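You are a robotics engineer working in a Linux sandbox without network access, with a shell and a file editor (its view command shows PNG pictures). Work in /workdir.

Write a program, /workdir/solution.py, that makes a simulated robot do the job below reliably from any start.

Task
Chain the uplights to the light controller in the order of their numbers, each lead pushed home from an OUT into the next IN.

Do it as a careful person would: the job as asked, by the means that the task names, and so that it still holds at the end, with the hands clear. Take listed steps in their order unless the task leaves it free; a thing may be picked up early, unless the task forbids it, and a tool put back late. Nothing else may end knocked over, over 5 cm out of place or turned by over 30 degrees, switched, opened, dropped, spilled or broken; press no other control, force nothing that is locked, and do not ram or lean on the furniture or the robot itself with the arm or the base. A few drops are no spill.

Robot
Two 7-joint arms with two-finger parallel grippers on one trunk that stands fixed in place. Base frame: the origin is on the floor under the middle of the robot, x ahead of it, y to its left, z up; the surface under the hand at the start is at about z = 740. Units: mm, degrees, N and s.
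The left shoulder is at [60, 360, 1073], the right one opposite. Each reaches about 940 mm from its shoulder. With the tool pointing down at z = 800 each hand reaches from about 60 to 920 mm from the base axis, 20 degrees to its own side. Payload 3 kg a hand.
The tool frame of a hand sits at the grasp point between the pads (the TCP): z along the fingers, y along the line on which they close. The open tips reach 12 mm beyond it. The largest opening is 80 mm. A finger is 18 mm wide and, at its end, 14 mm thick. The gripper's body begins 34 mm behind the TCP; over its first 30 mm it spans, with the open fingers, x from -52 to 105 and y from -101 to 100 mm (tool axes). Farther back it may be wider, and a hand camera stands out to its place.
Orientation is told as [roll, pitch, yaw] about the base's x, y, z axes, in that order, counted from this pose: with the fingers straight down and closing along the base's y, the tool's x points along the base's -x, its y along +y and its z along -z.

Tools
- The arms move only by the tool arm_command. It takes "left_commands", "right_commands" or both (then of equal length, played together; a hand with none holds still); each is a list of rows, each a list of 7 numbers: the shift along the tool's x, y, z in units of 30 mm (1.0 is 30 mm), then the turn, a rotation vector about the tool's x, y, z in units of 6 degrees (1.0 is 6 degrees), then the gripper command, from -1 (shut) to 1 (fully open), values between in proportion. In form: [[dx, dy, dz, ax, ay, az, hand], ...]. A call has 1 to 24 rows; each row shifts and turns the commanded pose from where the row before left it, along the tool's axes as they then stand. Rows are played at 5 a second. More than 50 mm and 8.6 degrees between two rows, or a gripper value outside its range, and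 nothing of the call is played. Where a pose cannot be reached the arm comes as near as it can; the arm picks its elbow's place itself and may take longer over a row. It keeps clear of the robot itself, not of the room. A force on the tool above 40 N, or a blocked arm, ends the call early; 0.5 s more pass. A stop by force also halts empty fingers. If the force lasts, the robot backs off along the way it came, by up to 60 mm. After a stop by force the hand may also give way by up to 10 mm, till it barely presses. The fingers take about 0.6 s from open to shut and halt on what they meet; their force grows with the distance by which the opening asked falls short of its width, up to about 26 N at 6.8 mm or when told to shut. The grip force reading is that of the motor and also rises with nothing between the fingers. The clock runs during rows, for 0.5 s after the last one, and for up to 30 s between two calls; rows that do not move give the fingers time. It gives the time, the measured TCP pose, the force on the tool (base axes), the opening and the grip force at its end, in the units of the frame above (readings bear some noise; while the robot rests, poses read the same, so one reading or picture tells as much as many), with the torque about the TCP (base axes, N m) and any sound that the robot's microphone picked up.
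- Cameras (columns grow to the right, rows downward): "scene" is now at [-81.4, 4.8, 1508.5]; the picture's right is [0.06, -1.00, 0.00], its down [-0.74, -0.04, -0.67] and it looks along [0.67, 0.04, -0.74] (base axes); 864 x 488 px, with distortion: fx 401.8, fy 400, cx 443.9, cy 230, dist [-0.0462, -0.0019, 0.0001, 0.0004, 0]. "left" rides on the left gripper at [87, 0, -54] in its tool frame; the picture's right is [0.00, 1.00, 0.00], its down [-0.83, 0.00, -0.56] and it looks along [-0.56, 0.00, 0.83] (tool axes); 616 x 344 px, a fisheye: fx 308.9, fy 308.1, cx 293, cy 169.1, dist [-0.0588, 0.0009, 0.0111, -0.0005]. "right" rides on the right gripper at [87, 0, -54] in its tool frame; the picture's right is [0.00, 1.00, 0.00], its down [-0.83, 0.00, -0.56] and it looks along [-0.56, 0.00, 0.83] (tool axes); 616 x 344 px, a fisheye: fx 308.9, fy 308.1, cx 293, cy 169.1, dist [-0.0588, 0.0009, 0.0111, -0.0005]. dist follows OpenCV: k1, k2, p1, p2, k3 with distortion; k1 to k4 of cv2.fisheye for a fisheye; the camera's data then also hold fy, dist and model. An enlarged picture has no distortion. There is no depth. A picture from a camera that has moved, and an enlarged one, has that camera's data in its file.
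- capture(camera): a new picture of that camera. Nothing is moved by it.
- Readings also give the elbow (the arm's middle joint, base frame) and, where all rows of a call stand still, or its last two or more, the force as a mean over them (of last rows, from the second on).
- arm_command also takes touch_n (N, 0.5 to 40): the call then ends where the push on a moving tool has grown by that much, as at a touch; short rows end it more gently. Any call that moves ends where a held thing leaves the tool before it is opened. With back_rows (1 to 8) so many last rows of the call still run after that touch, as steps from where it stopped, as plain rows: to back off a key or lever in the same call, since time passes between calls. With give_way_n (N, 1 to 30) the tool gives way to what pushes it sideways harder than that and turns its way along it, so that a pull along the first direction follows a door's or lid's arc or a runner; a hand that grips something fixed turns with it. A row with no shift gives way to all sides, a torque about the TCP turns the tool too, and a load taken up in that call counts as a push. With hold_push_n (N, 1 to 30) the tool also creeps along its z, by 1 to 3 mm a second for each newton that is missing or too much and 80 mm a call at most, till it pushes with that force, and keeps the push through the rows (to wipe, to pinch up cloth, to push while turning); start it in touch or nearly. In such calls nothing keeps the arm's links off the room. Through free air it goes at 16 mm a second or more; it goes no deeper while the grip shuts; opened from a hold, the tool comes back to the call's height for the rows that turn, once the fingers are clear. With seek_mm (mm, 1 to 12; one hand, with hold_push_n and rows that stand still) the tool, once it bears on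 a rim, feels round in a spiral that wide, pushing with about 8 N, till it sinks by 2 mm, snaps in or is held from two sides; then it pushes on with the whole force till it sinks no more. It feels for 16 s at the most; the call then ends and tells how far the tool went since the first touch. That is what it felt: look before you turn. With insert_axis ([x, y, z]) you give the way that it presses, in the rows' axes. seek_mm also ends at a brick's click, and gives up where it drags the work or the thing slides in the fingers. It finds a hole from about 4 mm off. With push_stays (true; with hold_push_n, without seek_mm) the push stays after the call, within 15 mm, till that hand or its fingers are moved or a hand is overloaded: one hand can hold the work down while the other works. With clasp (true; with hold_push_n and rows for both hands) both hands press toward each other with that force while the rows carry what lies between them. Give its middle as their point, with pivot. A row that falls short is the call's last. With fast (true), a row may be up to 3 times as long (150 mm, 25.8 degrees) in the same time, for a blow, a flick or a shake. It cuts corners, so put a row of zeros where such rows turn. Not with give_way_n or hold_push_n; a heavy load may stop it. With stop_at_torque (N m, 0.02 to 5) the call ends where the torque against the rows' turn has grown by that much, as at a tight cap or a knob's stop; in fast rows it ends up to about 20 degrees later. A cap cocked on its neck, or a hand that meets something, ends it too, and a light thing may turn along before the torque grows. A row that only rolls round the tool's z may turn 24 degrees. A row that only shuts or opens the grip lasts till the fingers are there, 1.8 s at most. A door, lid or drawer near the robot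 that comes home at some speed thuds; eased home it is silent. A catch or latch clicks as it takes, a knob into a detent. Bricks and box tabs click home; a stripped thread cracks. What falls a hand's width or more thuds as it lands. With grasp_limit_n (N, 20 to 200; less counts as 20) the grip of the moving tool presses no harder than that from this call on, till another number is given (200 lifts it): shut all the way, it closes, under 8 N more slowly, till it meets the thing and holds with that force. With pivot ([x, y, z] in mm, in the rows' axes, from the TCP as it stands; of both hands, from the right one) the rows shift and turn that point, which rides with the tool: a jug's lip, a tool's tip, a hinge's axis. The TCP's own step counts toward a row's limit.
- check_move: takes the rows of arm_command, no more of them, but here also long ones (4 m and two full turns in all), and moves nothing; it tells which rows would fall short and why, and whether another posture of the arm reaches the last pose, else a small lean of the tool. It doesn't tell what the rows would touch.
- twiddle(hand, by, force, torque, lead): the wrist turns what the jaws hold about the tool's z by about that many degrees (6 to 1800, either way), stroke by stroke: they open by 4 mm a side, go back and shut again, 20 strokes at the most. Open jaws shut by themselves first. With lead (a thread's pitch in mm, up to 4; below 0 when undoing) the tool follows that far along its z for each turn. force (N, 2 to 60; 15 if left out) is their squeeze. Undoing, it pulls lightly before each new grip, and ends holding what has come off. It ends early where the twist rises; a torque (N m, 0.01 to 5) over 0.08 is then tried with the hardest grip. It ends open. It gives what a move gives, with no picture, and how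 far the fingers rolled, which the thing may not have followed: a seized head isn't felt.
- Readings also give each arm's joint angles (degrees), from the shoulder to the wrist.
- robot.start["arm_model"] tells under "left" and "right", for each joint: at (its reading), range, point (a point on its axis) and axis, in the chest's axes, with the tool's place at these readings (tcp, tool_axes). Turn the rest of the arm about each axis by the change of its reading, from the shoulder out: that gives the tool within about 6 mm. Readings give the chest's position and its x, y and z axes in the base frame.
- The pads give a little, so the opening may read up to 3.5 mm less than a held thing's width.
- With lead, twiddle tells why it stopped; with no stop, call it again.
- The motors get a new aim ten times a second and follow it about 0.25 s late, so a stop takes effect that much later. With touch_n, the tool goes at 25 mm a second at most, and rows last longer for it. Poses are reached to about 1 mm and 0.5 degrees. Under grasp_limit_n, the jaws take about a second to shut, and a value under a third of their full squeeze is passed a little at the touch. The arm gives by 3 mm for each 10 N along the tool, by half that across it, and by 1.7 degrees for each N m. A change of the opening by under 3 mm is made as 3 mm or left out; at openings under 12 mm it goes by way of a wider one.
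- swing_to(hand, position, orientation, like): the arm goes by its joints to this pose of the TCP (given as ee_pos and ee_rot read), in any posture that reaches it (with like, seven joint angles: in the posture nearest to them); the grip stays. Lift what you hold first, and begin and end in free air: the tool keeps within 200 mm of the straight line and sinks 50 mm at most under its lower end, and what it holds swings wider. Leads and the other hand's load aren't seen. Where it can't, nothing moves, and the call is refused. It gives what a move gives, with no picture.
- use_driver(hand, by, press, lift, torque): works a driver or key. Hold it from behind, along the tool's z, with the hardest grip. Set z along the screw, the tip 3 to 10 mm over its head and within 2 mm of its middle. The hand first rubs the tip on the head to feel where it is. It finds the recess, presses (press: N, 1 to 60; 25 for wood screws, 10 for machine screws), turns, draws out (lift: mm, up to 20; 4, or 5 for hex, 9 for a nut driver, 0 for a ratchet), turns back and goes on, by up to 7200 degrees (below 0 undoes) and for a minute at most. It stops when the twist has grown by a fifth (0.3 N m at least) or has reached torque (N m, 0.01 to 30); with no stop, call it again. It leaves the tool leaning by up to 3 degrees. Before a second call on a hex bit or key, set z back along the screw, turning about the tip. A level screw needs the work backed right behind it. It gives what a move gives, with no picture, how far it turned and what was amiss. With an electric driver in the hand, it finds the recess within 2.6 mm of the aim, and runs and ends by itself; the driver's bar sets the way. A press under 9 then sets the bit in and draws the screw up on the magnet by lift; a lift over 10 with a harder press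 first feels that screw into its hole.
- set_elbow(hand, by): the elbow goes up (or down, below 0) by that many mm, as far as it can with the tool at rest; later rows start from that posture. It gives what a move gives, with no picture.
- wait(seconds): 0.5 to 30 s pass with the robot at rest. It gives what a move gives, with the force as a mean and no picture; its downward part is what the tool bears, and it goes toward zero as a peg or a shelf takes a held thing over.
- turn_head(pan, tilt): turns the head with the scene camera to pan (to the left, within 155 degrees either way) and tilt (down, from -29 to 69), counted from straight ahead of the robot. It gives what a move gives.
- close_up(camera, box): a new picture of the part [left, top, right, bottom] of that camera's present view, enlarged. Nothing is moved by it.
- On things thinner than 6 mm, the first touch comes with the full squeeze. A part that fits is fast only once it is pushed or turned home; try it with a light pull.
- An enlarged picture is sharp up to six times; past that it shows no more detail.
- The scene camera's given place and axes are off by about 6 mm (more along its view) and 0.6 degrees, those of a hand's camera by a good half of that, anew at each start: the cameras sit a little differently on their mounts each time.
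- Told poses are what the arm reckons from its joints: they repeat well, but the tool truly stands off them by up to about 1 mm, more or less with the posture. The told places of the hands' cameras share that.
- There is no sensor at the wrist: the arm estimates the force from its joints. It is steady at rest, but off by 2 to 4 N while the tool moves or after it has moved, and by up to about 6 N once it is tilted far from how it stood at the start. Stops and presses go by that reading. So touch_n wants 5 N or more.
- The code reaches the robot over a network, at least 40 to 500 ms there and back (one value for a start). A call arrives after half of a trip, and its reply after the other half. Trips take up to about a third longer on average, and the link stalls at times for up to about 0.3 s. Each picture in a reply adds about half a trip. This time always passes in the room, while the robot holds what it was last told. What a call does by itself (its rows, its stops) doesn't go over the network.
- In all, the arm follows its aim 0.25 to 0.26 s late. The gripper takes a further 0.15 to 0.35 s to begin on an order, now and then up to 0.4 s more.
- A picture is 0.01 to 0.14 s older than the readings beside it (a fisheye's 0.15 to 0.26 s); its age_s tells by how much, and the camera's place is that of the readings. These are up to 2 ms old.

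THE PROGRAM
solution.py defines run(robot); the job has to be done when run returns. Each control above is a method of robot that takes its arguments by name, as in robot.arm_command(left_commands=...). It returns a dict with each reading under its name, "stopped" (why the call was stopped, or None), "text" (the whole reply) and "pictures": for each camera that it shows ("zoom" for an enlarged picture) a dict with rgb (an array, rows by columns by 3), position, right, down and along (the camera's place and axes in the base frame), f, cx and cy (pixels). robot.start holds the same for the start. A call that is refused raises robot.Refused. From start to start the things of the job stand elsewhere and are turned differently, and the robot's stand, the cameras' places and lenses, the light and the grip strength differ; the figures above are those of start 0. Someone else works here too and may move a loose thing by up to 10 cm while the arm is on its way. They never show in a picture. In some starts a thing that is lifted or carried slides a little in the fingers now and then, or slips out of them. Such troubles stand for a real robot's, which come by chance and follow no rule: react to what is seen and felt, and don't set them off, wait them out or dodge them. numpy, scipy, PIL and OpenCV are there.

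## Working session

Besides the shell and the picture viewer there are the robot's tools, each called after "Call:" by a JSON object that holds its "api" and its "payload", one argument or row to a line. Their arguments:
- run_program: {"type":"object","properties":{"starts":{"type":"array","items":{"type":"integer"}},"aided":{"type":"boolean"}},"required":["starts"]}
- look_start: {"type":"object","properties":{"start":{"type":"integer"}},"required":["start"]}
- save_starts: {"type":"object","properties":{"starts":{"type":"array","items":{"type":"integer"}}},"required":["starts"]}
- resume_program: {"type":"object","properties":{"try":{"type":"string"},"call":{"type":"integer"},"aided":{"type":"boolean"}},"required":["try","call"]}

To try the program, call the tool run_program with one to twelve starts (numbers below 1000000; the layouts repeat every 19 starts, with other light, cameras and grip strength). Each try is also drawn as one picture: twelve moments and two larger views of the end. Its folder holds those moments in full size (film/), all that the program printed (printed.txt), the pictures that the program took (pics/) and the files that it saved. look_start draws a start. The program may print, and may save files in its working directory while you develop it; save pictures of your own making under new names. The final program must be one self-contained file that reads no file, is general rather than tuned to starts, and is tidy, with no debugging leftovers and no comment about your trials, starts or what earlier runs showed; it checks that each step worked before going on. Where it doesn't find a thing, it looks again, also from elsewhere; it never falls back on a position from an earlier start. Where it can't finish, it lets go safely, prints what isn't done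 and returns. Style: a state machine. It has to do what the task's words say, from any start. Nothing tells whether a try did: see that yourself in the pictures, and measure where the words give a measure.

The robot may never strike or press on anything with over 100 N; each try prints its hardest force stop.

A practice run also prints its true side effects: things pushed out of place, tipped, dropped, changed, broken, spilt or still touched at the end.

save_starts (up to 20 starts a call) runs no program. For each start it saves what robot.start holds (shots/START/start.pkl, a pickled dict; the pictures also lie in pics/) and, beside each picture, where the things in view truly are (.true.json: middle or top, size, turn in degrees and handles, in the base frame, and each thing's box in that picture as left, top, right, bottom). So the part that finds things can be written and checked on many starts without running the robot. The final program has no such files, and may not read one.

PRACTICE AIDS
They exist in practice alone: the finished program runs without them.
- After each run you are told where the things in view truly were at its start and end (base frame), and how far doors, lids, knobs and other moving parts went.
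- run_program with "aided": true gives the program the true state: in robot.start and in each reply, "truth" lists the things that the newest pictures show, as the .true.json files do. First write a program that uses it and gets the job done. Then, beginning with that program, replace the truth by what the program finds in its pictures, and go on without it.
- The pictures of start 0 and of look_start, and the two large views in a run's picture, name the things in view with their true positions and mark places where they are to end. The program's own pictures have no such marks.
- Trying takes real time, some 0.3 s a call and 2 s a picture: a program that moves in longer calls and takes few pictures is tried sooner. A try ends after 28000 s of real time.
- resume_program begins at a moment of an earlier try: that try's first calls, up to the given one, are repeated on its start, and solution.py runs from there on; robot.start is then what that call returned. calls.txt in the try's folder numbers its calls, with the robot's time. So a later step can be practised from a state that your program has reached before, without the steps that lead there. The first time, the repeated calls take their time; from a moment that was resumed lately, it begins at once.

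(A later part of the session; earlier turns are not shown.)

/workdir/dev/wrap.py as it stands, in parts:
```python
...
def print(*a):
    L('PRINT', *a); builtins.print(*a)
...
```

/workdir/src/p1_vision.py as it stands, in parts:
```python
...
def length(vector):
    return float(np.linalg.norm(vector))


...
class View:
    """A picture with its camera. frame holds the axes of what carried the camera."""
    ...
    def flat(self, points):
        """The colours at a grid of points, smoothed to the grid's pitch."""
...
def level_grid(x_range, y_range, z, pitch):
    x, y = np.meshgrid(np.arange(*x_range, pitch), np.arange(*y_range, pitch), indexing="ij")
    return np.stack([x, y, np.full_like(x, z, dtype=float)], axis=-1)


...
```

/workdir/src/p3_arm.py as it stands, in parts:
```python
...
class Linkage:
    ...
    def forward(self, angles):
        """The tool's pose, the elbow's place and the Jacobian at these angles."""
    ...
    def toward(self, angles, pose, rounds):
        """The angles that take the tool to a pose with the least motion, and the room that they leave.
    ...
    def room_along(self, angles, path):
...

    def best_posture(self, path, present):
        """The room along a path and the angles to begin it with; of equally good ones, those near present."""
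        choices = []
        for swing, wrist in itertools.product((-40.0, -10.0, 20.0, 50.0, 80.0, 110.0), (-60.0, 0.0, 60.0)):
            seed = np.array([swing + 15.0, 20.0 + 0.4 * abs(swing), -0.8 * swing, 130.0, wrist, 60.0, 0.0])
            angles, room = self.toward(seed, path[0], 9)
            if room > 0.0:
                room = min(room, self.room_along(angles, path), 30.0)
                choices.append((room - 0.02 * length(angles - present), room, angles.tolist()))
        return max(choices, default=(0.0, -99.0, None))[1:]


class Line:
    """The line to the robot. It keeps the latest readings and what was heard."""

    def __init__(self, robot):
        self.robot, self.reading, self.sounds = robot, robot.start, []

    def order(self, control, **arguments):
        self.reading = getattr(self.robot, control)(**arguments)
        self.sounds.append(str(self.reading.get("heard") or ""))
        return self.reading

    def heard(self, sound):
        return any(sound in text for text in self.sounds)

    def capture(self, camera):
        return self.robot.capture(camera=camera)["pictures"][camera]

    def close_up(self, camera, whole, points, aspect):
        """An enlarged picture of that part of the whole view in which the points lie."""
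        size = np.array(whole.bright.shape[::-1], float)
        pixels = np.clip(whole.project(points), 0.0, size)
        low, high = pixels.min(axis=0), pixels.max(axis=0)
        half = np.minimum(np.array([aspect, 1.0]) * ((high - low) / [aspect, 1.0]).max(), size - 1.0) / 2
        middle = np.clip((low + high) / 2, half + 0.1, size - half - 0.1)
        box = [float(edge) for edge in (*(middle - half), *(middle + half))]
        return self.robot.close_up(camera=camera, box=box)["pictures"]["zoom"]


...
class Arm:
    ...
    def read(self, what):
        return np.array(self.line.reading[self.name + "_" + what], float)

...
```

```bash
cd /workdir && cat dev/wrap.py dev/build.sh dev/mont.py; cat dev/x.py | head -60; cat dev/k4.py; nproc; free -g
```

```text
# ======== dev wrapper (logging only) ========
import pickle, time, traceback, builtins
_log = open('log.txt', 'w'); _n = [0]; _calls = [0]; _truth = {}; _job = [None]
def L(*a):
    _log.write(' '.join(np.array2string(x, precision=1, suppress_small=True, floatmode='fixed') if isinstance(x, np.ndarray) else '%.2f' % x if isinstance(x, (float, np.floating)) else str(x) for x in a) + '\n'); _log.flush()
def print(*a):
    L('PRINT', *a); builtins.print(*a)
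def _near(name, p):
    c = [a for a in _truth.get('now', []) if a['name'] == name]
    if not c: return None
    return min(c, key=lambda a: np.linalg.norm(np.array(a['centre']) - p))
def _tdev(d):
    a = _near('uplight' if d.kind == 'uplight' else 'light controller', d.middle)
    if a is None or length((np.array(a['centre']) - d.middle)[:2]) > 60: return ''
    return 'err %s yaw %.1f' % (np.round((d.middle - a['centre'])[:2], 1), wrap(d.yaw - a['yaw'] - 90))
def _tplug(p):
    a = _near(p.colour + ' plug', p.at(-7))
    if a is None: return ''
    return 'err %s yaw %.1f tilt %s' % (np.round((p.at(-7) - a['centre']) @ p.frame, 1), wrap(p.yaw - a['yaw'] - 90), a.get('tilt'))
class _Robot:
    def __init__(s, r): s.r, s.start, s.Refused = r, r.start, r.Refused; _truth['now'] = r.start.get('truth', [])
    def __getattr__(s, name):
        def call(**kw):
            _calls[0] += 1
            rep = getattr(s.r, name)(**kw)
            if rep.get('truth'): _truth['now'] = rep['truth']
            if rep.get('stopped') or rep.get('heard'): L('   !', name, '#%d' % _calls[0], rep.get('stopped'), rep.get('heard'))
            return rep
        return call
_vi = View.__init__
def _view(s, picture, frame, mount):
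    _vi(s, picture, frame, mount)
    if _job[0] and not any(picture is a.first_picture for a in _job[0].arms):
        _n[0] += 1; s.n = _n[0]
        pickle.dump(dict(picture=picture, frame=frame, mount=mount, truth=_truth.get('now')), open('v%d.pkl' % _n[0], 'wb'))
        cv2.imwrite('v%d.jpg' % _n[0], picture['rgb'][:, :, ::-1]); L('   view', _n[0])
View.__init__ = _view
def _wrap(name, tell):
    f = globals()[name]
    def g(*a, **k):
        r = f(*a, **k); L('  ', name, *tell(r, *a)); return r
    globals()[name] = g
_wrap('locate_device', lambda r, v, d, *a: (r[0].kind, r[0].origin, r[0].yaw, 'share', r[1], 'moved', r[0].origin - d.origin, r[0].yaw - d.yaw, 'score', d.score, _tdev(r[0])))
_wrap('calibrate_hand', lambda r, *a: (np.round(r[0], 2).tolist(), r[1].origin, r[1].yaw, r[2], _tdev(r[1])))
_wrap('calibrate_head', lambda r, *a: (np.round(r[0], 2).tolist(), r[1]))
_wrap('fit_plug', lambda r, v, p, *a: (r[0].front, r[0].yaw, 'share', r[1], 'moved', (r[0].front - p.front) @ p.frame, 'pitch', float(np.degrees(np.arcsin(r[0].axis[2]))), 'dyaw', r[0].yaw - p.yaw, _tplug(r[0]), '| prior', _tplug(p)))
_wrap('roll_and_twist', lambda r, h, s, o: (*r, 'clear', min(clearance(h.pose(s.front, s.yaw, r[0] + t), 14.4, o) for t in (-r[1], r[1]))))
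_wrap('best_grasp', lambda r, g, a, o, c: (r.point, r.yaw, r.tilt, r.thickness, 'cost', r.cost, 'gap', r.gap(c), 'clear', clearance(r.pose, r.opening, o)) if r else (None, [(a.reaches(x.pose), round(x.gap(c)), round(clearance(x.pose, x.opening, o))) for x in g[:5]]))
_wrap('free_spot', lambda r, *a: (r.front, r.yaw))
_bi = Bench.__init__
def _bench(s, *a):
    _bi(s, *a)
    L('   edge', s.edge, yaw_of(s.inward), 'plugged', [(k, p.colour, round(p.score, 2), round(s.gap(k), 1)) for k, p in s.plugged.items()])
    for c in s.loose:
        for p in s.loose[c]: L('   loose', c, p.front, p.yaw, p.score, _tplug(p))
Bench.__init__ = _bench
_tr = Arm.trace
def _trace(s, poses, **o):
    r = _tr(s, poses, **o); j = _job[0]
    if j.state in ('push', 'enter') and getattr(j, 'unloaded', None) is not None and j.hold and j.depth() > -8:
        seat = j.bench.seat(j.socket); p = j.hold.plug(s.pose); d = j.bench.devices[j.socket[0]]
        L('     #%d d' % _calls[0], j.depth(), 'off', ((p.front - seat.front) @ seat.frame)[1:], 'F', (j.unloaded - s.read('ft_force')) @ seat.frame, 'op', s.opening, _tplug(p), '|', _tdev(d))
    return r
Arm.trace = _trace
def _state(name):
    f = getattr(Job, name)
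    def g(s):
        _job[0] = s; s.state = name
        L('==', name, '#%d' % _calls[0], 't', float(s.line.reading['clock']), *((s.arm.name, s.socket, s.plug.colour, 'J', s.arm.read('joint angles').round().astype(int).tolist(), 'op', s.arm.opening) if s.arm and s.plug and name not in ('survey', 'plan') else ()))
        return f(s)
    g.__name__ = name; setattr(Job, name, g)
for _name in [k for k in ('survey calibrate plan inspect take lay_down aim enter push take_again let_go recover report withdraw pull_out relocate put_back fetch').split() if hasattr(Job, k)]: _state(_name)
def run(robot):
    t = time.time()
    try: Job(_Robot(robot)).run()
    except Exception: L(traceback.format_exc()); raise
    L('real', time.time() - t)
#!/bin/sh
cd /workdir; if [ "$1" = final ]; then cat src/p*.py > solution.py; else cat src/p*.py dev/wrap.py $1 > solution.py; fi; python3 -m py_compile solution.py && wc -l solution.py
import sys,cv2,numpy as np,os
# mont.py dir cols size names...
d,cols,sz=sys.argv[1],int(sys.argv[2]),int(sys.argv[3]); ims=[]
for n in sys.argv[4:]:
    a=cv2.imread(os.path.join(d,n if n.endswith('.png') else n+'.png'))
    s=sz/a.shape[1]; a=cv2.resize(a,None,fx=s,fy=s,interpolation=cv2.INTER_AREA if s<1 else cv2.INTER_CUBIC)[:,:sz]
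    cv2.putText(a,os.path.basename(n),(4,16),0,.5,(0,255,0),1); ims.append(a)
rows=[]
for i in range(0,len(ims),cols):
    r=ims[i:i+cols]; h=max(a.shape[0] for a in r); o=np.zeros((h,cols*sz,3),np.uint8)
    for j,a in enumerate(r): o[:a.shape[0],j*sz:j*sz+a.shape[1]]=a
    rows.append(o)
cv2.imwrite('/workdir/v/a.png',np.vstack(rows))

def run(robot):
    t=time.time(); line=Line(_Robot(robot)); arms=[Arm(line,h) for h in HANDS]; _job[0]=type('J',(),dict(state='',arms=arms))
    k=int(abs(robot.start['left_ee_pos'][0]*10))%2
    rec=[]
    def note(a,tag):
        rec.append((a.name,tag,a.read('joint angles'),a.pose)); L(tag,a.pose[0],a.read('joint angles').round().astype(int).tolist(),'t',line.reading['clock'],'real',time.time()-t)
    def go(a,tag,p,n=2):
        s=a.pose
        for g in steps(s,p,length(p[0]-s[0])/n+1,length(spin_between(s[1],p[1]))/n+1): a.follow([g],30.); note(a,tag)
    P=lambda x,y,z,yaw=0,roll=0,tilt=28:(np.array([x,y,z*1.]),hand_axes(yaw,tilt,roll))
    for a,like,s in((arms[0],[-55,45,70,135,-105,40,90],1),(arms[1],[70,45,-65,135,100,35,-85],-1)):
        if s<0:
            r=line.order('swing_to',hand='left',position=[420,470,1080],orientation=[0,0,0],like=arms[0].rest_joints); note(arms[0],'park')
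        r=line.order('swing_to',hand=a.name,position=[520,330*s,960],orientation=[0,-28,0],like=like); L(r['text'][:300].split('\n')[0]); note(a,'swing')
        go(a,'down',P(500,330*s,800)); go(a,'side',P(500,0,800),3); go(a,'back',P(540,250*s,800),1)
        for i in range(2):
            a.trace([P(540,250*s,800,0,r) for r in (0,6,12,6,0,-6,-12,-6,0,6,12,6,0,-6,-12,-6,0)]); note(a,'twist')
        go(a,'up',P(500,330*s,960),1)
    r=robot.check_move(right_commands=[arms[1].row((0,0,50)),arms[1].row((-600,0,0)),arms[1].row((600,0,0),(0,0,170))]); L({k:v for k,v in r.items() if k!='pictures'})
    pickle.dump(rec,open('rec.pkl','wb')); L('real',time.time()-t)
src=open('dev/k3.py').read(); exec(src[:src.index('for q in(')])
for h,a,b in(('left',[10.4,-7.8,6.8,114.5,1,73.3,16.9],[-99,71,98,152,-99,62,62]),('right',[5.8,-20,4.7,134,1.8,65.8,9.4],[108,70,-97,152,96,57,-53]),('left',[-102,72,100,156,-99,62,63],[-7,-31,-9,148,-6,64,-12])):
    a=np.array(a,float); print([K[h].forward(a+u*(np.array(b)-a))[0][0].round().tolist() for u in np.linspace(0,1,7)])
LAY=pickle.load(open('dev/layouts.pkl','rb')); h=proper_hold('red')
T,P=LAY[6]; D=[Device(*T[k]) for k in (0,2,1,3)]; d=D[0]; seat=Plug('',d.socket('OUT'),d.inward); _,f,y=max(P,key=lambda p:p[1][1]); g=h.pose(f,y); roll,tw=-40,6
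path=[at_height((f-25*heading(y),hand_axes(y,-12)),980),at_height(g,930),g,at_height(g,825),h.pose(d.world([-85,0,100]),d.yaw),h.pose(seat.front,d.yaw,roll-tw),h.pose(seat.front,d.yaw,roll+tw)]
k=K['left']; print(f,d.origin)
for swing in(50,80,110):
    q=np.array([swing+15,20+.4*swing,-.8*swing,130,60,60,0.]); q,r=k.toward(q,path[0],9); print('seed',q.round(),r)
    for a,b in zip(path,path[1:]):
        for p in steps(a,b,70,14): q,r=k.toward(q,p,3)
        print('   ',q.round(),round(r),k.forward(q)[1].round())
2
               total        used        free      shared  buff/cache   available
Mem:               3           0           3           0           0           3
Swap:              0           0           0
```

```bash
cd /workdir && cat dev/k3.py; python3 dev/k4.py; python3 -c "
import pickle,numpy as np
s=pickle.load(open('shots/0/start.pkl','rb'))
for h in ('left','right'):
    print(h); 
    for k,v in s['arm_model'][h].items(): print('  ',k,v)
"
```

```text
import pickle,glob,time
for f in sorted(glob.glob('src/p[1-5]*.py')): exec(open(f).read())
S=pickle.load(open('shots/0/start.pkl','rb')); K={h:Linkage(S['arm_model'][h],np.array(S['chest position'])) for h in HANDS}
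for q in([44,37,-23,116,138,-1,-110],[-18,26,15,128,74,9,-104],[56,44,-20,106,-25,21,58],[54,38,-31,125,-37,-2,76],[-31,53,58,123,-111,49,109],[100,71,-68,140,120,41,-54],[0,-30,0,147,0,63,0],[20,60,0,50,0,30,0]):
    print(q,np.linalg.svd(K['left'].forward(np.array(q,float))[2],compute_uv=False)[-1].round(3))
LAY=pickle.load(open('dev/layouts.pkl','rb')); rest=np.array([0,-30,0,147,0,63,0.]); h=proper_hold('red')
def sp(k,pose):
    w=pose[0]-207*pose[1][:,2]-k.shoulder; a=w@pose[1][:,2]; return 717-np.hypot(a,length(w-a*pose[1][:,2])-88)
t=time.time()
for i in (0,2,4,6,7,10,15):
    T,P=LAY[i]; D=[Device(*T[k]) for k in (0,2,1,3)]
    for s,c,sd in(((0,'OUT'),'red',1),((1,'IN'),'red',-1),((1,'OUT'),'blue',-1),((2,'IN'),'blue',1),((2,'OUT'),'yellow',1),((3,'IN'),'yellow',-1)):
        pl=[p for p in P if p[0]==c]
        if len(pl)<2: continue
        _,f,y=max(pl,key=lambda p:sd*p[1][1]); d=D[s[0]]; seat=Plug('',d.socket(s[1]),d.inward)
        roll,tw=roll_and_twist(h,seat,[x for x in D if x is not d]); g=h.pose(f,y)
        path=[at_height((f-25*heading(y),hand_axes(y,-12)),980),at_height(g,930),g,at_height(g,825),h.pose(d.world([-85,0,100]),d.yaw),h.pose(seat.front,d.yaw,roll-tw),h.pose(seat.front,d.yaw,roll+tw)]
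        line='%2d %s %s y%4d yaw%4d roll%4d'%(i,s,c[0],f[1],y,roll)
        for n,k in K.items():
            r=min(sp(k,p) for p in path[1:])
            if r<5: line+=' | %s -'%n[0]; continue
            room,q=k.best_posture(path,rest); line+=' | %s reach %3d room %3d'%(n[0],r,room)
            if q:
                F=[k.forward(rest+u*(np.array(q)-rest))[0][0] for u in np.linspace(0,1,11)]
                line+=' %s maxy %d minz %d'%(str(np.round(q).astype(int).tolist()).replace(' ',''),max(abs(p[1]) for p in F),min(p[2] for p in F))
        print(line)
print(time.time()-t)
[[554.0, 203.0, 1158.0], [552.0, 281.0, 1003.0], [512.0, 336.0, 886.0], [469.0, 347.0, 814.0], [455.0, 326.0, 798.0], [482.0, 308.0, 846.0], [522.0, 336.0, 958.0]]
[[495.0, -276.0, 1110.0], [470.0, -236.0, 981.0], [427.0, -225.0, 871.0], [395.0, -257.0, 796.0], [404.0, -314.0, 776.0], [458.0, -352.0, 829.0], [519.0, -326.0, 957.0]]
[[500.0, 327.0, 962.0], [415.0, 317.0, 822.0], [346.0, 382.0, 769.0], [329.0, 459.0, 795.0], [353.0, 503.0, 869.0], [390.0, 502.0, 967.0], [416.0, 470.0, 1074.0]]
[546.96165327 483.26830076 747.        ] [733.43931385 372.3733254  740.        ]
seed [ 67.   7. -82. 130.   3.  61. -23.] 16.175649792763704
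    [ 64. -16. -90. 156. -28.   0.  -6.] -16 [  97.  473. 1377.]
    [ 137.  -36. -160.  149.   -9.  -27.  -26.] -34 [ 262.  509. 1282.]
    [ 128.  -23. -151.  154.  -14.  -18.  -20.] -23 [ 207.  486. 1336.]
    [ 185.  -23. -179.  140.   28.  -11.  -18.] -16 [ 257.  341. 1333.]
    [ 121.  -68. -122.  120.    4.   -3.  -20.] -76 [ 278.  591. 1148.]
    [ 132.  -56. -131.  121.    6.   -7.  -16.] -49 [ 301.  538. 1203.]
seed [ 71.  33. -91. 128.  30.  68. -44.] 48.80359404983448
    [  96.    6. -105.  150.   72.   13.  -82.] 21 [ 138.  340. 1389.]
    [ 109.  -55. -123.  144.   45.  -35.  -89.] -83 [ 218.  606. 1218.]
    [ 106.  -38. -115.  147.   58.  -25.  -90.] -58 [ 192.  556. 1299.]
    [ 140.  -43. -124.  124.   83.  -36.  -88.] -13 [ 294.  466. 1274.]
    [ 123.  -93.  -98.   89.  111.  -33. -145.] -71 [ 299.  581. 1043.]
    [ 129.  -78. -108.   94.  105.  -28. -129.] -58 [ 317.  557. 1116.]
seed [ 71.  37. -91. 128.  34.  69. -47.] 49.72675804897085
    [ 89.  10. -99. 149.  76.  16. -85.] 22 [ 142.  319. 1386.]
    [ 107.  -58. -120.  143.   49.  -38.  -95.] -89 [ 213.  618. 1203.]
    [ 103.  -43. -112.  146.   63.  -28.  -97.] -67 [ 190.  573. 1284.]
    [ 135.  -49. -117.  123.   80.  -43.  -91.] -28 [ 299.  496. 1250.]
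    [ 123.  -93.  -98.   89.  111.  -33. -145.] -71 [ 299.  581. 1042.]
    [ 129.  -78. -108.   95.  104.  -29. -129.] -59 [ 317.  557. 1115.]
left
   at [10.38, -7.83, 6.84, 114.52, 0.98, 73.26, 16.92]
   range [[-164.0, 164.0], [-99.0, 99.0], [-164.0, 164.0], [6.0, 174.0], [-164.0, 164.0], [-33.0, 179.0], [-209.0, 119.0]]
   point [[60.0, 360.0, 0.0], [60.0, 360.0, 0.0], [17.6, 367.8, 313.1], [95.7, 343.5, 324.2], [469.9, 228.5, 292.6], [469.9, 228.5, 292.6], [554.1, 202.9, 185.6]]
   axis [[0.0, 0.0, -1.0], [0.1802, 0.9836, 0.0], [0.1341, -0.0246, -0.9907], [0.2949, 0.9554, 0.0162], [-0.9164, 0.278, 0.288], [0.2903, 0.9569, -0.0002], [0.0, 0.0002, 1.0]]
   slides [False, False, False, False, False, False, False]
   tcp [554.1, 202.9, 85.6]
   tool_axes [[-1.0, -0.0008, 0.0], [-0.0008, 1.0, -0.0002], [0.0, -0.0002, -1.0]]
right
   at [5.84, -20.03, 4.73, 134.0, 1.8, 65.81, 9.44]
   range [[-164.0, 164.0], [-99.0, 99.0], [-164.0, 164.0], [6.0, 174.0], [-164.0, 164.0], [-33.0, 179.0], [-209.0, 119.0]]
   point [[60.0, -360.0, 0.0], [60.0, -360.0, 0.0], [-47.7, -371.0, 296.9], [28.5, -356.4, 325.0], [407.0, -290.0, 244.0], [407.0, -290.0, 244.0], [494.1, -275.3, 137.2]]
   axis [[0.0, 0.0, 1.0], [-0.1018, 0.9948, 0.0], [-0.3407, -0.0348, 0.9395], [-0.1785, 0.9835, -0.0282], [0.9006, 0.1518, -0.4072], [-0.166, 0.9861, 0.0004], [0.0027, 0.0009, -1.0]]
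   slides [False, False, False, False, False, False, False]
   tcp [494.4, -275.2, 37.2]
   tool_axes [[-1.0, -0.002, -0.0027], [-0.002, 1.0, 0.0009], [0.0027, 0.0009, -1.0]]
```

```bash
cd /workdir && cat runs/017_start0/log.txt | cut -c1-220 | head -150
```

```text
== survey #0 t 0.00
   view 1
   view 2
   locate_device controller [663.8 276.6 740.0] -0.55 share 0.88 moved [-1.2 -0.9  0.0] -0.55 score 1.91 
   locate_device uplight [ 626.1 -256.4  740.3] 5.05 share 1.00 moved [ 0.8 -2.4  0.3] -0.95 score 1.68 err [ -2.6 -14.9] yaw -0.9
   locate_device uplight [654.7 -85.6 740.3] -5.90 share 1.00 moved [ 1.9 -2.2  0.3] 0.10 score 1.67 
   locate_device uplight [651.8  71.2 740.3] 6.28 share 1.00 moved [ 1.2 -0.1  0.3] -1.72 score 1.65 
   edge [365.2   6.4 740.2] -1.00 plugged []
   loose red [587.9 212.5 747.2] -22.50 0.97 err [ 8.6 -9.2  0.2] yaw 3.5 tilt 90
   loose red [682.4 400.0 747.2] -22.50 0.94 err [10.2 -9.1  0.2] yaw 3.5 tilt 90
   loose yellow [ 572.9 -207.3  747.2] 22.50 0.92 err [ -5.1 -10.8   0.2] yaw 1.5 tilt 90
   loose yellow [ 647.9 -403.8  747.2] 22.50 0.86 err [ -7.5 -11.5   0.2] yaw 1.5 tilt 90
   loose blue [598.4 -60.3 747.2] 22.50 0.94 err [ -1.5 -11.3   0.2] yaw -0.5 tilt 90
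   loose blue [517.4 133.2 747.2] 22.50 0.94 err [ -0.3 -11.2   0.2] yaw -0.5 tilt 90
== calibrate #5 t 5.40
   view 3
   locate_device uplight [654.5  84.9 740.7] 6.72 share 0.88 moved [ 2.7 -1.6  0.7] 0.72 score 1.42 err [3.5 0.2] yaw -0.3
   view 4
   view 5
   view 6
   calibrate_hand [0.5, -1.26, 1.74, 0.09, 0.25, -0.08] [650.9  85.1 740.6] 6.92 0.97 err [-0.   0.6] yaw -0.1
   view 7
   locate_device uplight [ 631.8 -245.1  740.0] 5.62 share 0.88 moved [ 5.6 -2.7 -0.0] -0.38 score 1.16 err [ 3. -3.] yaw -0.4
   view 8
   view 9
   view 10
   calibrate_hand [3.08, 0.02, -0.48, -0.08, 0.13, -0.03] [ 629.2 -243.2  740.1] 5.77 0.95 err [ 0.4 -0.9] yaw -0.2
   calibrate_head [-5.12, 7.25, 1.12, 0.42, -0.47, -0.44] 0.91
== survey #31 t 55.80
   view 11
   view 12
   locate_device controller [661.5 290.4 740.1] 0.10 share 0.87 moved [-1.0  0.4  0.1] 0.10 score 1.87 
   locate_device uplight [ 629.0 -242.8  740.3] 5.61 share 1.00 moved [ 1.2 -1.3  0.3] -0.39 score 1.62 err [ 0.2 -0.7] yaw -0.4
   locate_device uplight [656.0 -71.9 740.3] -5.37 share 1.00 moved [ 3.1 -0.9  0.3] 0.63 score 1.58 
   locate_device uplight [651.3  84.9 740.3] 6.91 share 1.00 moved [3.2 1.1 0.3] -1.09 score 1.51 
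   edge [361.5  12.6 740.2] 0.50 plugged []
   loose red [586.3 224.6 747.2] -22.50 0.99 err [2.5 1.3 0.2] yaw 3.5 tilt 90
   loose red [677.8 413.6 747.2] -22.50 0.95 err [0.8 1.7 0.2] yaw 3.5 tilt 90
   loose yellow [ 575.8 -193.7  747.2] 22.50 0.97 err [2.8 0.6 0.2] yaw 1.5 tilt 90
   loose yellow [ 653.8 -390.2  747.2] 22.50 0.92 err [ 3.1 -1.2  0.2] yaw 1.5 tilt 90
   loose blue [517.3 145.3 747.2] 22.50 0.98 err [4.2 0.  0.2] yaw -0.5 tilt 90
   loose blue [599.8 -48.2 747.2] 22.50 0.97 err [ 4.5 -0.6  0.2] yaw -0.5 tilt 90
== plan #33 t 55.80
== inspect #33 t 55.80 left (0, 'OUT') red J [-1, -32, -14, 147, -8, 64, -10] op 80.00
   view 13
   fit_plug [677.0 412.8 747.2] -25.90 share 0.88 moved [-0.5 -1.1 -0.0] pitch -0.01 dyaw -3.40 err [0.2 1.  0.2] yaw 0.1 tilt 90 | prior err [0.8 1.7 0.2] yaw 3.5 tilt 90
   best_grasp [654.6 423.6 747.2] -25.90 28.00 14.40 cost 0.00 gap 99.00 clear 13.80
== take #36 t 68.50 left (0, 'OUT') red J [5, 24, -10, 107, -2, 61, -27] op 80.00
== aim #44 t 80.00 left (0, 'OUT') red J [-18, 26, 15, 128, 74, 9, -104] op 13.70
   view 14
   fit_plug [574.7 315.5 810.0] -0.05 share 0.80 moved [-1.4  0.6 -1.7] pitch -3.72 dyaw 0.20 err [-0.1  0.5 -2.6] yaw -0.0 tilt 90 | prior err [ 1.1 -0.1 -1.3] yaw -0.3 tilt 90
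   locate_device controller [661.3 291.6 739.3] 0.13 share 1.00 moved [-0.2  1.2 -0.7] 0.03 score 1.87 err [-0.7  1.8] yaw 0.1
== enter #47 t 83.80 left (0, 'OUT') red J [24, 24, -12, 127, 157, -3, -144] op 13.70
   roll_and_twist 0.00 12.00 clear 16.72
     #53 d 7.31 off [-0.9 -0.4] F [-1.2  0.6  1.9] op 13.70 err [-0.3  0.9 -1.1] yaw 0.1 tilt 91 | err [-0.7  1.8] yaw 0.1
== push #53 t 92.70 left (0, 'OUT') red J [44, 37, -23, 116, 138, -1, -110] op 13.70
     #54 d 9.18 off [-0.6 -1.0] F [0.6 1.7 1.6] op 13.70 err [-0.4  0.2 -0.7] yaw -0.2 tilt 91 | err [-0.7  1.8] yaw 0.1
     #55 d 10.96 off [-0.3 -1.2] F [2.4 5.6 1.5] op 13.80 err [-0.6  0.4 -0.8] yaw -0.0 tilt 91 | err [-0.7  1.8] yaw 0.1
     #56 d 12.38 off [-0.1 -0.6] F [ 6.3  1.3 -0.2] op 13.80 err [-0.2  0.7 -1.3] yaw 1.1 tilt 91 | err [-0.7  1.8] yaw 0.1
     #57 d 14.66 off [ 0.0 -0.9] F [ 3.6  3.1 -0.2] op 13.80 err [ 0.1  0.9 -1.5] yaw 0.8 tilt 91 | err [-0.7  1.8] yaw 0.1
     #58 d 16.80 off [ 0.1 -0.5] F [4.0 5.9 1.3] op 13.80 err [ 0.2  0.9 -1.1] yaw 0.8 tilt 91 | err [-0.7  1.8] yaw 0.1
     #59 d 18.28 off [-0.2 -0.5] F [ 6.1  6.7 -2.3] op 13.80 err [ 0.7  0.6 -1.2] yaw 0.9 tilt 91 | err [-0.7  1.8] yaw 0.1
     #60 d 18.68 off [-0.1 -0.4] F [ 6.8  3.7 -1.0] op 13.80 err [ 1.1  0.7 -1. ] yaw 0.8 tilt 91 | err [-0.7  1.8] yaw 0.1
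     #61 d 19.41 off [-0.4 -0.6] F [ 6.5  6.3 -0.5] op 13.80 err [ 0.8  0.5 -1.3] yaw 0.7 tilt 91 | err [-0.7  1.8] yaw 0.1
     #62 d 20.00 off [ 0.1 -0.6] F [ 9.9  7.6 -1.5] op 13.80 err [ 1.4  1.  -1.2] yaw 0.7 tilt 91 | err [-0.7  1.8] yaw 0.1
     #63 d 20.86 off [ 0.1 -0.7] F [10.7  7.0 -1.1] op 13.80 err [ 2.3  0.9 -1.3] yaw 0.9 tilt 91 | err [-0.7  1.8] yaw 0.1
     #64 d 21.50 off [ 0.5 -0.4] F [ 7.9 10.7 -0.4] op 13.80 err [ 1.9  1.3 -1. ] yaw 0.9 tilt 91 | err [-0.7  0.8] yaw 0.1
     #65 d 22.38 off [ 0.8 -0.6] F [10.1  8.0 -1.1] op 13.80 err [ 2.8  0.6 -1.2] yaw 0.6 tilt 90 | err [-0.7  0.8] yaw 0.1
     #66 d 22.90 off [ 1.3 -0.5] F [8.1 8.7 0.4] op 13.80 err [ 2.3  1.1 -1.1] yaw 0.7 tilt 90 | err [-0.7  0.8] yaw 0.1
     #67 d 23.38 off [ 1.4 -0.3] F [10.1  9.0  0.3] op 13.80 err [ 2.8  1.3 -0.9] yaw 0.8 tilt 90 | err [-1.7  0.8] yaw 0.1
     #68 d 23.97 off [ 1.9 -0.2] F [ 8.2  9.6 -1.0] op 13.80 err [ 3.4  0.7 -0.8] yaw 0.7 tilt 90 | err [-1.7  0.8] yaw 1.1
     #69 d 24.94 off [ 2.2 -0.3] F [12.0  9.9 -2.5] op 13.80 err [ 3.3  1.  -0.8] yaw 0.9 tilt 90 | err [-1.7 -0.2] yaw 1.1
     #70 d 26.57 off [ 2.5 -0.1] F [ 7.3  9.9 -1.8] op 13.90 err [ 4.   1.3 -0.7] yaw 1.7 tilt 90 | err [-1.7 -0.2] yaw 1.1
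     #71 d 27.67 off [ 2.6 -0.4] F [ 7.8  8.7 -1.3] op 13.70 err [ 4.1  1.5 -1. ] yaw 1.9 tilt 90 | err [-1.7 -0.2] yaw 1.1
     #72 d 29.09 off [ 2.8 -0.1] F [ 7.3  9.5 -2.5] op 13.80 err [ 4.5  0.6 -0.7] yaw 1.8 tilt 90 | err [-1.7 -0.2] yaw 1.1
     #73 d 30.33 off [ 3.1 -0.2] F [ 7.2  8.6 -2.0] op 13.80 err [ 4.7  0.9 -0.8] yaw 1.8 tilt 91 | err [-1.7 -0.2] yaw 1.1
     #74 d 31.52 off [ 3.1 -0.4] F [ 7.4 10.5 -2.6] op 13.70 err [ 3.9  1.  -1.1] yaw 1.6 tilt 91 | err [-1.7 -0.2] yaw 1.1
     #75 d 33.23 off [ 3.1 -0.1] F [ 6.4  8.9 -2.7] op 13.80 err [ 4.6  0.9 -0.7] yaw 1.8 tilt 91 | err [-1.7 -0.2] yaw 1.1
   ! arm_command #76 None snap
     #76 d 34.72 off [ 3.9 -0.4] F [ 5.8 10.1 -2.6] op 13.80 err [ 5.1  0.8 -1.1] yaw 1.4 tilt 91 | err [-1.7 -0.2] yaw 1.1
== let_go #76 t 143.40 left (0, 'OUT') red J [32, 38, -14, 110, 137, -4, -115] op 13.80
== survey #79 t 148.60
   view 15
   view 16
   locate_device controller [663.1 294.1 740.1] -1.05 share 0.82 moved [-1.9  1.6  0.1] -1.05 score 1.39 
   locate_device uplight [655.9 -71.8 740.3] -5.37 share 1.00 moved [ 3.1 -0.8  0.3] 0.63 score 1.58 
   locate_device uplight [ 629.0 -242.7  740.3] 5.57 share 1.00 moved [ 3.7 -1.2  0.3] -0.43 score 1.52 err [ 0.2 -0.7] yaw -0.4
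   locate_device uplight [651.3  84.9 740.3] 6.92 share 1.00 moved [3.2 1.1 0.3] -1.08 score 1.51 
   edge [361.8  13.6 740.2] 0.50 plugged [((0, 'OUT'), 'red', 0.84, -3.5)]
   loose red [578.2 231.5 747.2] 52.50 0.98 err [ 2.9  1.  -0.8] yaw 4.5 tilt 90
   loose yellow [ 575.8 -193.6  747.2] 22.50 0.97 err [2.8 0.7 0.2] yaw 1.5 tilt 90
   loose yellow [ 653.8 -390.1  747.2] 22.50 0.92 err [ 3.1 -1.1  0.2] yaw 1.5 tilt 90
   loose blue [599.8 -48.1 747.2] 22.50 0.97 err [ 4.4 -0.5  0.2] yaw -0.5 tilt 90
   loose blue [517.3 145.4 747.2] 22.50 0.97 err [ 4.2  0.1 -0.8] yaw -0.5 tilt 90
== plan #83 t 156.30
== inspect #83 t 156.30 left (1, 'IN') red J [-6, -31, -10, 148, -6, 63, -12] op 22.80
   view 17
   fit_plug [577.8 230.1 747.2] 48.78 share 1.00 moved [ 0.8 -0.7 -0.0] pitch -0.01 dyaw -3.72 err [ 1.5  1.1 -0.8] yaw 0.8 tilt 90 | prior err [ 0.8  1.3 -0.8] yaw 4.5 tilt 90
   best_grasp [561.4 211.5 747.2] 48.78 28.00 14.40 cost 0.00 gap 47.74 clear 13.80
== take #86 t 166.80 left (1, 'IN') red J [3, 10, 11, 128, 12, 48, 58] op 22.80
== aim #94 t 178.20 left (1, 'IN') red J [75, 28, -50, 141, -24, 16, 101] op 13.90
   view 18
   fit_plug [572.3 -18.6 854.4] -4.97 share 0.86 moved [-3.3 -0.2  1.3] pitch 3.65 dyaw 0.29 err [-1.6 -0.2  0.1] yaw 0.0 tilt 94 | prior err [ 1.7  0.1 -0.9] yaw -0.3 tilt 94
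   locate_device uplight [657.1 -71.1 738.9] -5.33 share 0.88 moved [ 1.1  0.7 -1.3] 0.03 score 1.58 err [1.3 1. ] yaw 0.7
== enter #97 t 182.00 left (1, 'IN') red J [64, 28, -28, 127, -32, 6, 68] op 13.90
   roll_and_twist 10.50 12.00 clear 11.92
     #99 d -5.30 off [-1.0  0.5] F [-1.6 -1.7  1.3] op 13.90 err [-1.3  0.5 -1.5] yaw -0.0 tilt 93 | err [1.3 1. ] yaw 0.7
     #100 d -5.41 off [ 0.3 -0.2] F [-0.4 -2.4  1.5] op 13.90 err [-1.3  0.8 -1.2] yaw 0.4 tilt 93 | err [1.3 1. ] yaw 0.7
     #101 d -4.71 off [0.0 0.5] F [ 0.1 -2.3  1.6] op 13.90 err [-1.6  0.5 -1.5] yaw -0.6 tilt 93 | err [1.3 1. ] yaw 0.7
     #102 d -4.50 off [ 0.1 -1.0] F [ 0.0 -0.5  1.6] op 13.90 err [-1.4  0.5 -1. ] yaw -0.1 tilt 93 | err [1.3 1. ] yaw 0.7
     #103 d 6.67 off [ 0.2 -0.3] F [ 1.7 -0.5  0.5] op 13.90 err [-1.3  0.6 -0.4] yaw -0.2 tilt 91 | err [1.3 1. ] yaw 0.7
== push #103 t 190.10 left (1, 'IN') red J [56, 44, -20, 106, -25, 21, 58] op 13.90
     #104 d 8.66 off [ 0.1 -0.5] F [ 4.2 -0.3 -0.9] op 13.90 err [-1.3  0.3 -0.5] yaw -0.2 tilt 91 | err [1.3 1. ] yaw 0.7
     #105 d 11.66 off [ 0.2 -0.4] F [ 1.4 -1.7 -0.3] op 13.90 err [-1.3  0.1 -0.4] yaw 0.7 tilt 91 | err [1.3 1. ] yaw 0.7
     #106 d 13.59 off [ 0.2 -0.1] F [ 1.3  0.0 -1.1] op 13.90 err [-1.4  0.9 -0.1] yaw 0.7 tilt 91 | err [1.3 1. ] yaw 0.7
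     #107 d 14.51 off [ 0.0 -0.3] F [ 1.7  0.3 -2.4] op 13.90 err [-1.5  0.7 -0.3] yaw -0.1 tilt 91 | err [1.3 1. ] yaw 0.7
     #108 d 15.13 off [-0.1 -0.4] F [ 9.7 -0.9 -5.0] op 13.90 err [-0.9  0.6 -0.5] yaw -0.3 tilt 91 | err [1.3 1. ] yaw 0.7
     #109 d 15.71 off [-0.1 -0.2] F [ 9.3 -1.1 -5.4] op 13.90 err [-1.3  0.5 -0.2] yaw -0.3 tilt 91 | err [1.3 1. ] yaw 0.7
     #110 d 16.04 off [-0.1 -0.3] F [10.4 -0.9 -5.8] op 13.90 err [-1.   0.5 -0.4] yaw -0.2 tilt 92 | err [1.3 1. ] yaw 0.7
     #111 d 16.25 off [-0.3 -0.4] F [ 7.2 -0.1 -6.4] op 13.90 err [-0.8  0.2 -0.4] yaw -0.0 tilt 92 | err [1.3 1. ] yaw 0.7
     #112 d 16.92 off [-0.2 -0.2] F [ 8.1 -1.3 -5.3] op 13.90 err [-1.1  0.2 -0.2] yaw -0.3 tilt 92 | err [1.3 1. ] yaw 0.7
     #113 d 17.62 off [-0.3 -0.6] F [12.9 -1.7 -7.2] op 13.90 err [-0.4  0.2 -0.6] yaw -0.2 tilt 91 | err [1.3 1. ] yaw 0.7
     #114 d 18.14 off [-0.2 -0.6] F [ 8.3 -2.1 -7.2] op 13.90 err [ 0.1  0.3 -0.6] yaw -0.2 tilt 91 | err [1.3 1. ] yaw 0.7
     #115 d 18.74 off [-0.4 -0.3] F [12.5 -1.0 -7.3] op 14.00 err [ 0.7  0.  -0.3] yaw -0.1 tilt 91 | err [1.3 1. ] yaw 0.7
     #116 d 19.52 off [-0.4 -0.4] F [12.7 -2.8 -6.8] op 13.90 err [ 0.5 -0.1 -0.4] yaw -0.1 tilt 91 | err [1.3 1. ] yaw 0.7
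     #117 d 20.61 off [-0.1 -0.2] F [ 9.1 -1.7 -6.8] op 13.90 err [ 0.6  0.1 -0.2] yaw -0.1 tilt 91 | err [1.3 1. ] yaw 0.7
     #118 d 21.86 off [-0.3 -0.3] F [ 6.3  0.6 -4.9] op 13.90 err [ 0.9 -0.1 -0.3] yaw -0.3 tilt 91 | err [1.3 1. ] yaw 0.7
     #119 d 23.17 off [-0.4 -0.1] F [ 8.3 -0.2 -5.3] op 13.90 err [ 1.2 -0.3 -0.1] yaw -0.3 tilt 91 | err [1.3 1. ] yaw 0.7
     #120 d 24.85 off [-0.1 -0.0] F [ 7.5  1.2 -5.1] op 13.90 err [ 1.8  0.9 -1. ] yaw -0.3 tilt 91 | err [1.3 1. ] yaw 0.7
     #121 d 25.90 off [0.1 0.3] F [ 6.8 -3.0 -4.9] op 13.90 err [ 1.9  0.1 -0.8] yaw 0.6 tilt 91 | err [1.3 1. ] yaw 0.7
     #122 d 27.43 off [0.7 0.5] F [ 9.8 -3.3 -5.4] op 13.90 err [ 1.4  0.5 -0.6] yaw 0.4 tilt 91 | err [0.3 1. ] yaw 0.7
     #123 d 28.58 off [-0.7  0.4] F [10.1 -1.8 -6.6] op 13.90 err [ 1.5 -0.  -0.8] yaw 0.6 tilt 91 | err [-0.7  1. ] yaw -0.3
   ! arm_command #124 stopped in row 8 (left hand): the force on the tool passed its limit at 40 N (the readings are from after the stop); the commanded pose is now the measured one None
     #124 d 29.26 off [-0.5  0.4] F [ 4.5 -1.8 -2.9] op 13.90 err [ 1.2  0.  -0.7] yaw 0.6 tilt 91 | err [-1.7  1. ] yaw 0.7
== let_go #124 t 236.40 left (1, 'IN') red J [54, 45, -20, 105, -15, 14, 50] op 13.90
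== survey #126 t 240.20
   view 19
   view 20
   locate_device controller [663.0 294.1 740.1] -1.05 share 0.83 moved [-2.0  1.6  0.1] -1.05 score 1.40 
   locate_device uplight [658.8 -72.4 740.3] -5.51 share 0.96 moved [ 0.9 -1.5  0.3] 0.49 score 1.63 
   locate_device uplight [ 628.8 -242.7  740.3] 5.60 share 1.00 moved [ 1.0 -1.2  0.3] -0.40 score 1.62 err [ 0.  -0.6] yaw -0.4
   locate_device uplight [651.2  84.9 740.3] 6.94 share 1.00 moved [ 3.3 -1.1  0.3] 0.94 score 1.52 
   edge [362.4  13.4 740.2] 0.50 plugged [((0, 'OUT'), 'red', 0.84, -3.5), ((1, 'IN'), 'red', 0.84, -2.5)]
   loose yellow [ 575.6 -193.6  747.2] 22.50 0.97 err [2.7 0.8 0.2] yaw 1.5 tilt 90
   loose yellow [ 653.6 -390.1  747.2] 22.50 0.91 err [ 3.  -1.   0.2] yaw 1.5 tilt 90
   loose blue [599.6 -48.1 747.2] 22.50 0.97 err [ 4.3 -0.5  0.2] yaw -0.5 tilt 90
   loose blue [512.6 143.9 747.2] 22.50 0.87 err [-0.7  0.5 -0.8] yaw -0.5 tilt 90
== plan #130 t 246.00
== inspect #130 t 246.00 right (1, 'OUT') blue J [-10, -31, -6, 147, -4, 64, -14] op 80.00
   view 21
```

```bash
cd /workdir && python3 - <<'E'
import re
s=open('src/p3_arm.py').read()
old=s[s.index('    def best_posture(self, path, present):'):s.index('class Line:')]
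new='''    def postures(self, pose):
        """Postures that reach a pose, with the elbow swung to all its places."""
        found = []
        for swing, wrist in itertools.product((-40.0, 20.0, 80.0), (-60.0, 60.0)):
            seed = np.array([swing + 15.0, 20.0 + 0.4 * abs(swing), -0.8 * swing, 130.0, wrist, 60.0, 0.0])
            first = self.toward(seed, pose, 9)[0]
            for sense in (1.0, -1.0):
                angles, drift = first, sense * np.linalg.svd(self.forward(first)[2])[2][-1]
                for _ in range(16):
                    angles, room = self.toward(angles + 22.0 * drift, pose, 2)
                    free = np.linalg.svd(self.forward(angles)[2])[2][-1]
                    drift = free * np.sign(free @ drift)
                    if room > 5.0 and all(length(angles - other) > 15.0 for other in found):
                        found.append(angles)
        return found

    def best_posture(self, path, present):
        """The room along a path and the angles to begin it with; of equally good ones, those near present."""
        choices = [(min(self.room_along(angles, path), 30.0), angles.tolist()) for angles in self.postures(path[0])]
        return max(choices, key=lambda choice: choice[0] - 0.02 * length(choice[1] - present), default=(-99.0, None))


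'''
s=s.replace(old,new)
open('src/p3_arm.py','w').write(s)
E
sed -i 's/for i in (0,2,4,6,7,10,15):/for i in range(19):/; s/^for q in(\[44/for q in(),([44/' dev/k3.py; python3 - <<'E'
s=open('/workdir/dev/k3.py').read()
a=s.index('for q in()'); b=s.index('LAY=')
s=s[:a]+'for q in(): pass\n'+s[b:]
s=s.replace("line+=' %s maxy %d minz %d'%(str(np.round(q).astype(int).tolist()).replace(' ',''),max(abs(p[1]) for p in F),min(p[2] for p in F))","line+=' %s'%(str(np.round(q).astype(int).tolist()).replace(' ',''))")
open('/workdir/dev/k3.py','w').write(s)
E
time python3 dev/k3.py > v/k3.txt; grep -c . v/k3.txt; python3 - <<'E'
import re
for l in open('/workdir/v/k3.txt'):
    r=[int(x) for x in re.findall(r'room +(-?\d+)',l)]
    if not r or max(r)<20: print(l.rstrip())
E
```

```text
78
 1 (1, 'IN') r y 137 yaw -20 roll  30 | l reach  36 room  13 [64,45,-60,89,36,82,-21] | r reach  43 room -99
 4 (2, 'OUT') y y-291 yaw -18 roll -39 | l - | r reach  71 room  14 [57,40,-64,98,39,79,0]
 5 (1, 'IN') r y 178 yaw  30 roll  45 | l reach  22 room  17 [32,15,-16,112,14,63,39] | r reach 114 room -23 [55,76,-73,20,71,109,6]
 7 (0, 'OUT') r y 366 yaw   5 roll -24 | l reach 282 room  16 [-80,-45,74,141,42,75,-30] | r -
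 9 (1, 'IN') r y 196 yaw  -9 roll  34 | l reach  93 room  15 [94,37,-84,120,38,74,-19] | r reach  92 room  16 [77,64,-65,57,62,95,36]
10 (1, 'IN') r y 174 yaw -25 roll  39 | l reach  47 room   8 [110,47,-96,130,44,77,-36] | r reach 114 room  17 [91,48,-59,84,52,80,50]
12 (1, 'IN') r y 188 yaw  15 roll  36 | l - | r reach  81 room -99
12 (2, 'OUT') y y-150 yaw -17 roll   0 | l reach  88 room -99 | r reach  67 room  18 [8,25,12,96,2,69,35]Traceback (most recent call last):
  File "/workdir/dev/k3.py", line 10, in <module>
    T,P=LAY[i]; D=[Device(*T[k]) for k in (0,2,1,3)]
                           ~^^^
IndexError: list index out of range

real	3m6.587s
user	2m59.361s
sys	0m0.322s
```

```bash
cd /workdir && ls shots/0 shots/0/pics && python3 dev/mont.py shots 2 800 4/pics/000_scene 11/pics/000_scene 6/pics/000_scene 15/pics/000_scene
```

```text
shots/0:
pics
start.pkl

shots/0/pics:
000_left.json
000_left.png
000_left.true.json
000_right.json
000_right.png
000_right.true.json
000_scene.json
000_scene.png
000_scene.true.json
```

View /workdir/v/a.png

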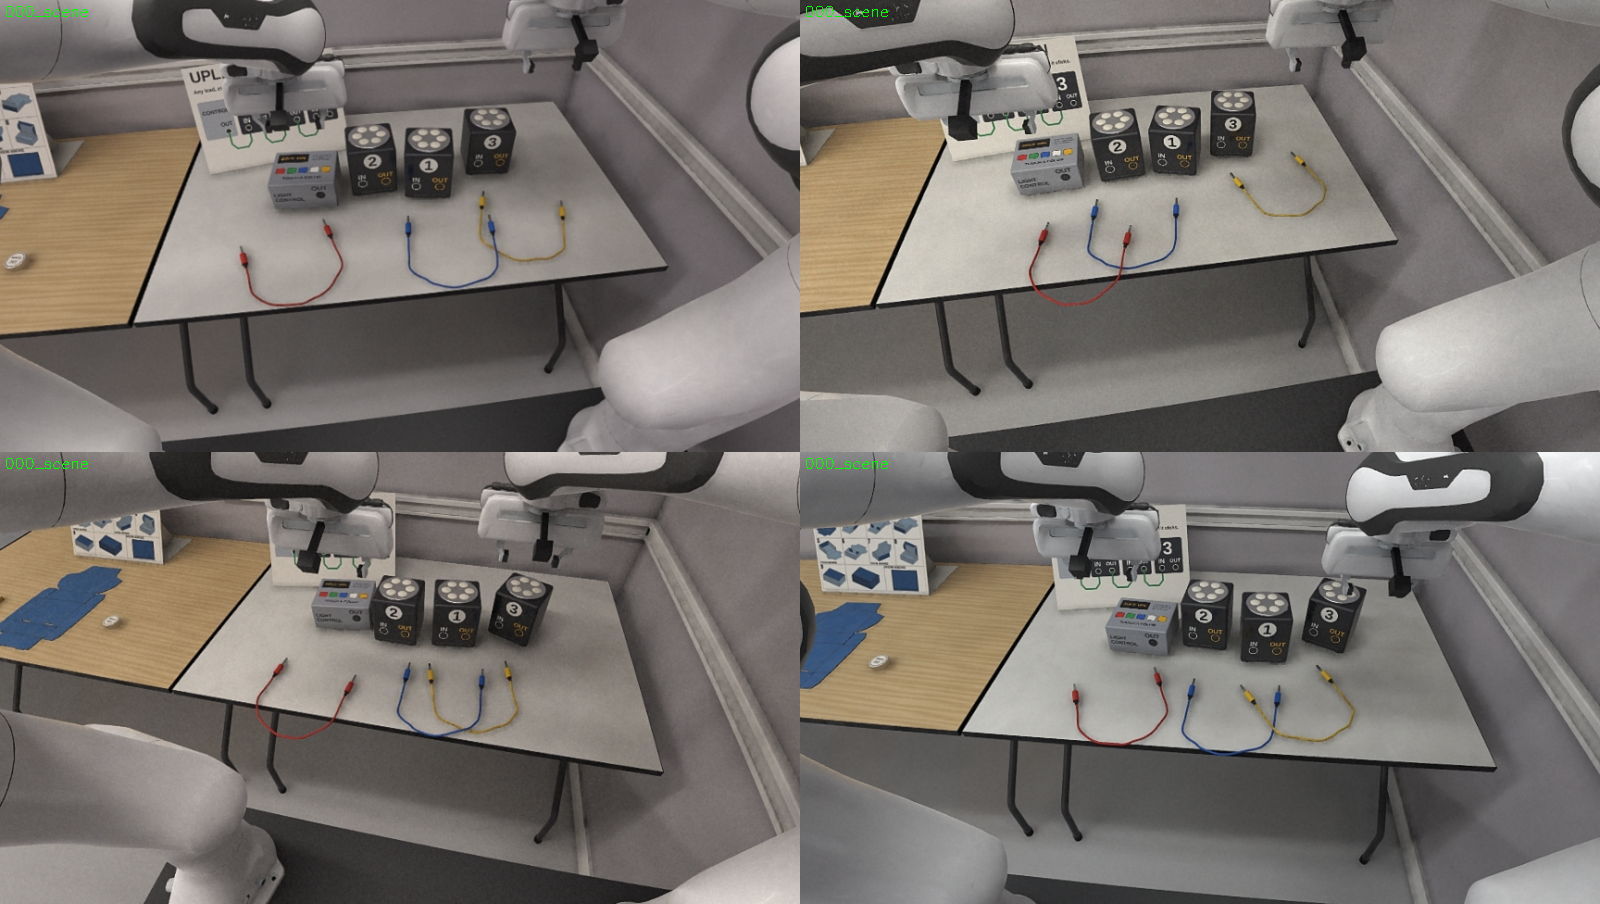

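```bash
cd /workdir && cat > dev/w1.py <<'E'
import pickle,glob
for f in sorted(glob.glob('src/p[1-5]*.py')): exec(open(f).read())
ims=[]
for i in (0,1,2,4,6,8,11,15):
    S=pickle.load(open('shots/%d/start.pkl'%i,'rb')); v=View(S['pictures']['scene'],np.eye(3),np.zeros(6))
    row=[]
    for z in (740.,0.):
        g=level_grid((1200,200,-1)[:2][::-1],(-900,-300),z,3.)[::-1,::-1]
        a=np.uint8(np.clip(v.flat(g),0,255))[:,:,::-1].copy()
        for y in range(-400,-900,-100):
            c=int((-300-y)/3); a[::6,c]=(0,0,255) if y==-600 else (0,255,0)
        cv2.putText(a,str(i),(4,16),0,.5,(0,255,0),1); row.append(a)
    ims.append(np.hstack(row))
cv2.imwrite('v/a.png',np.vstack([np.hstack(ims[:4]),np.hstack(ims[4:])]))
E
python3 dev/w1.py
```

```text
(no output)
```

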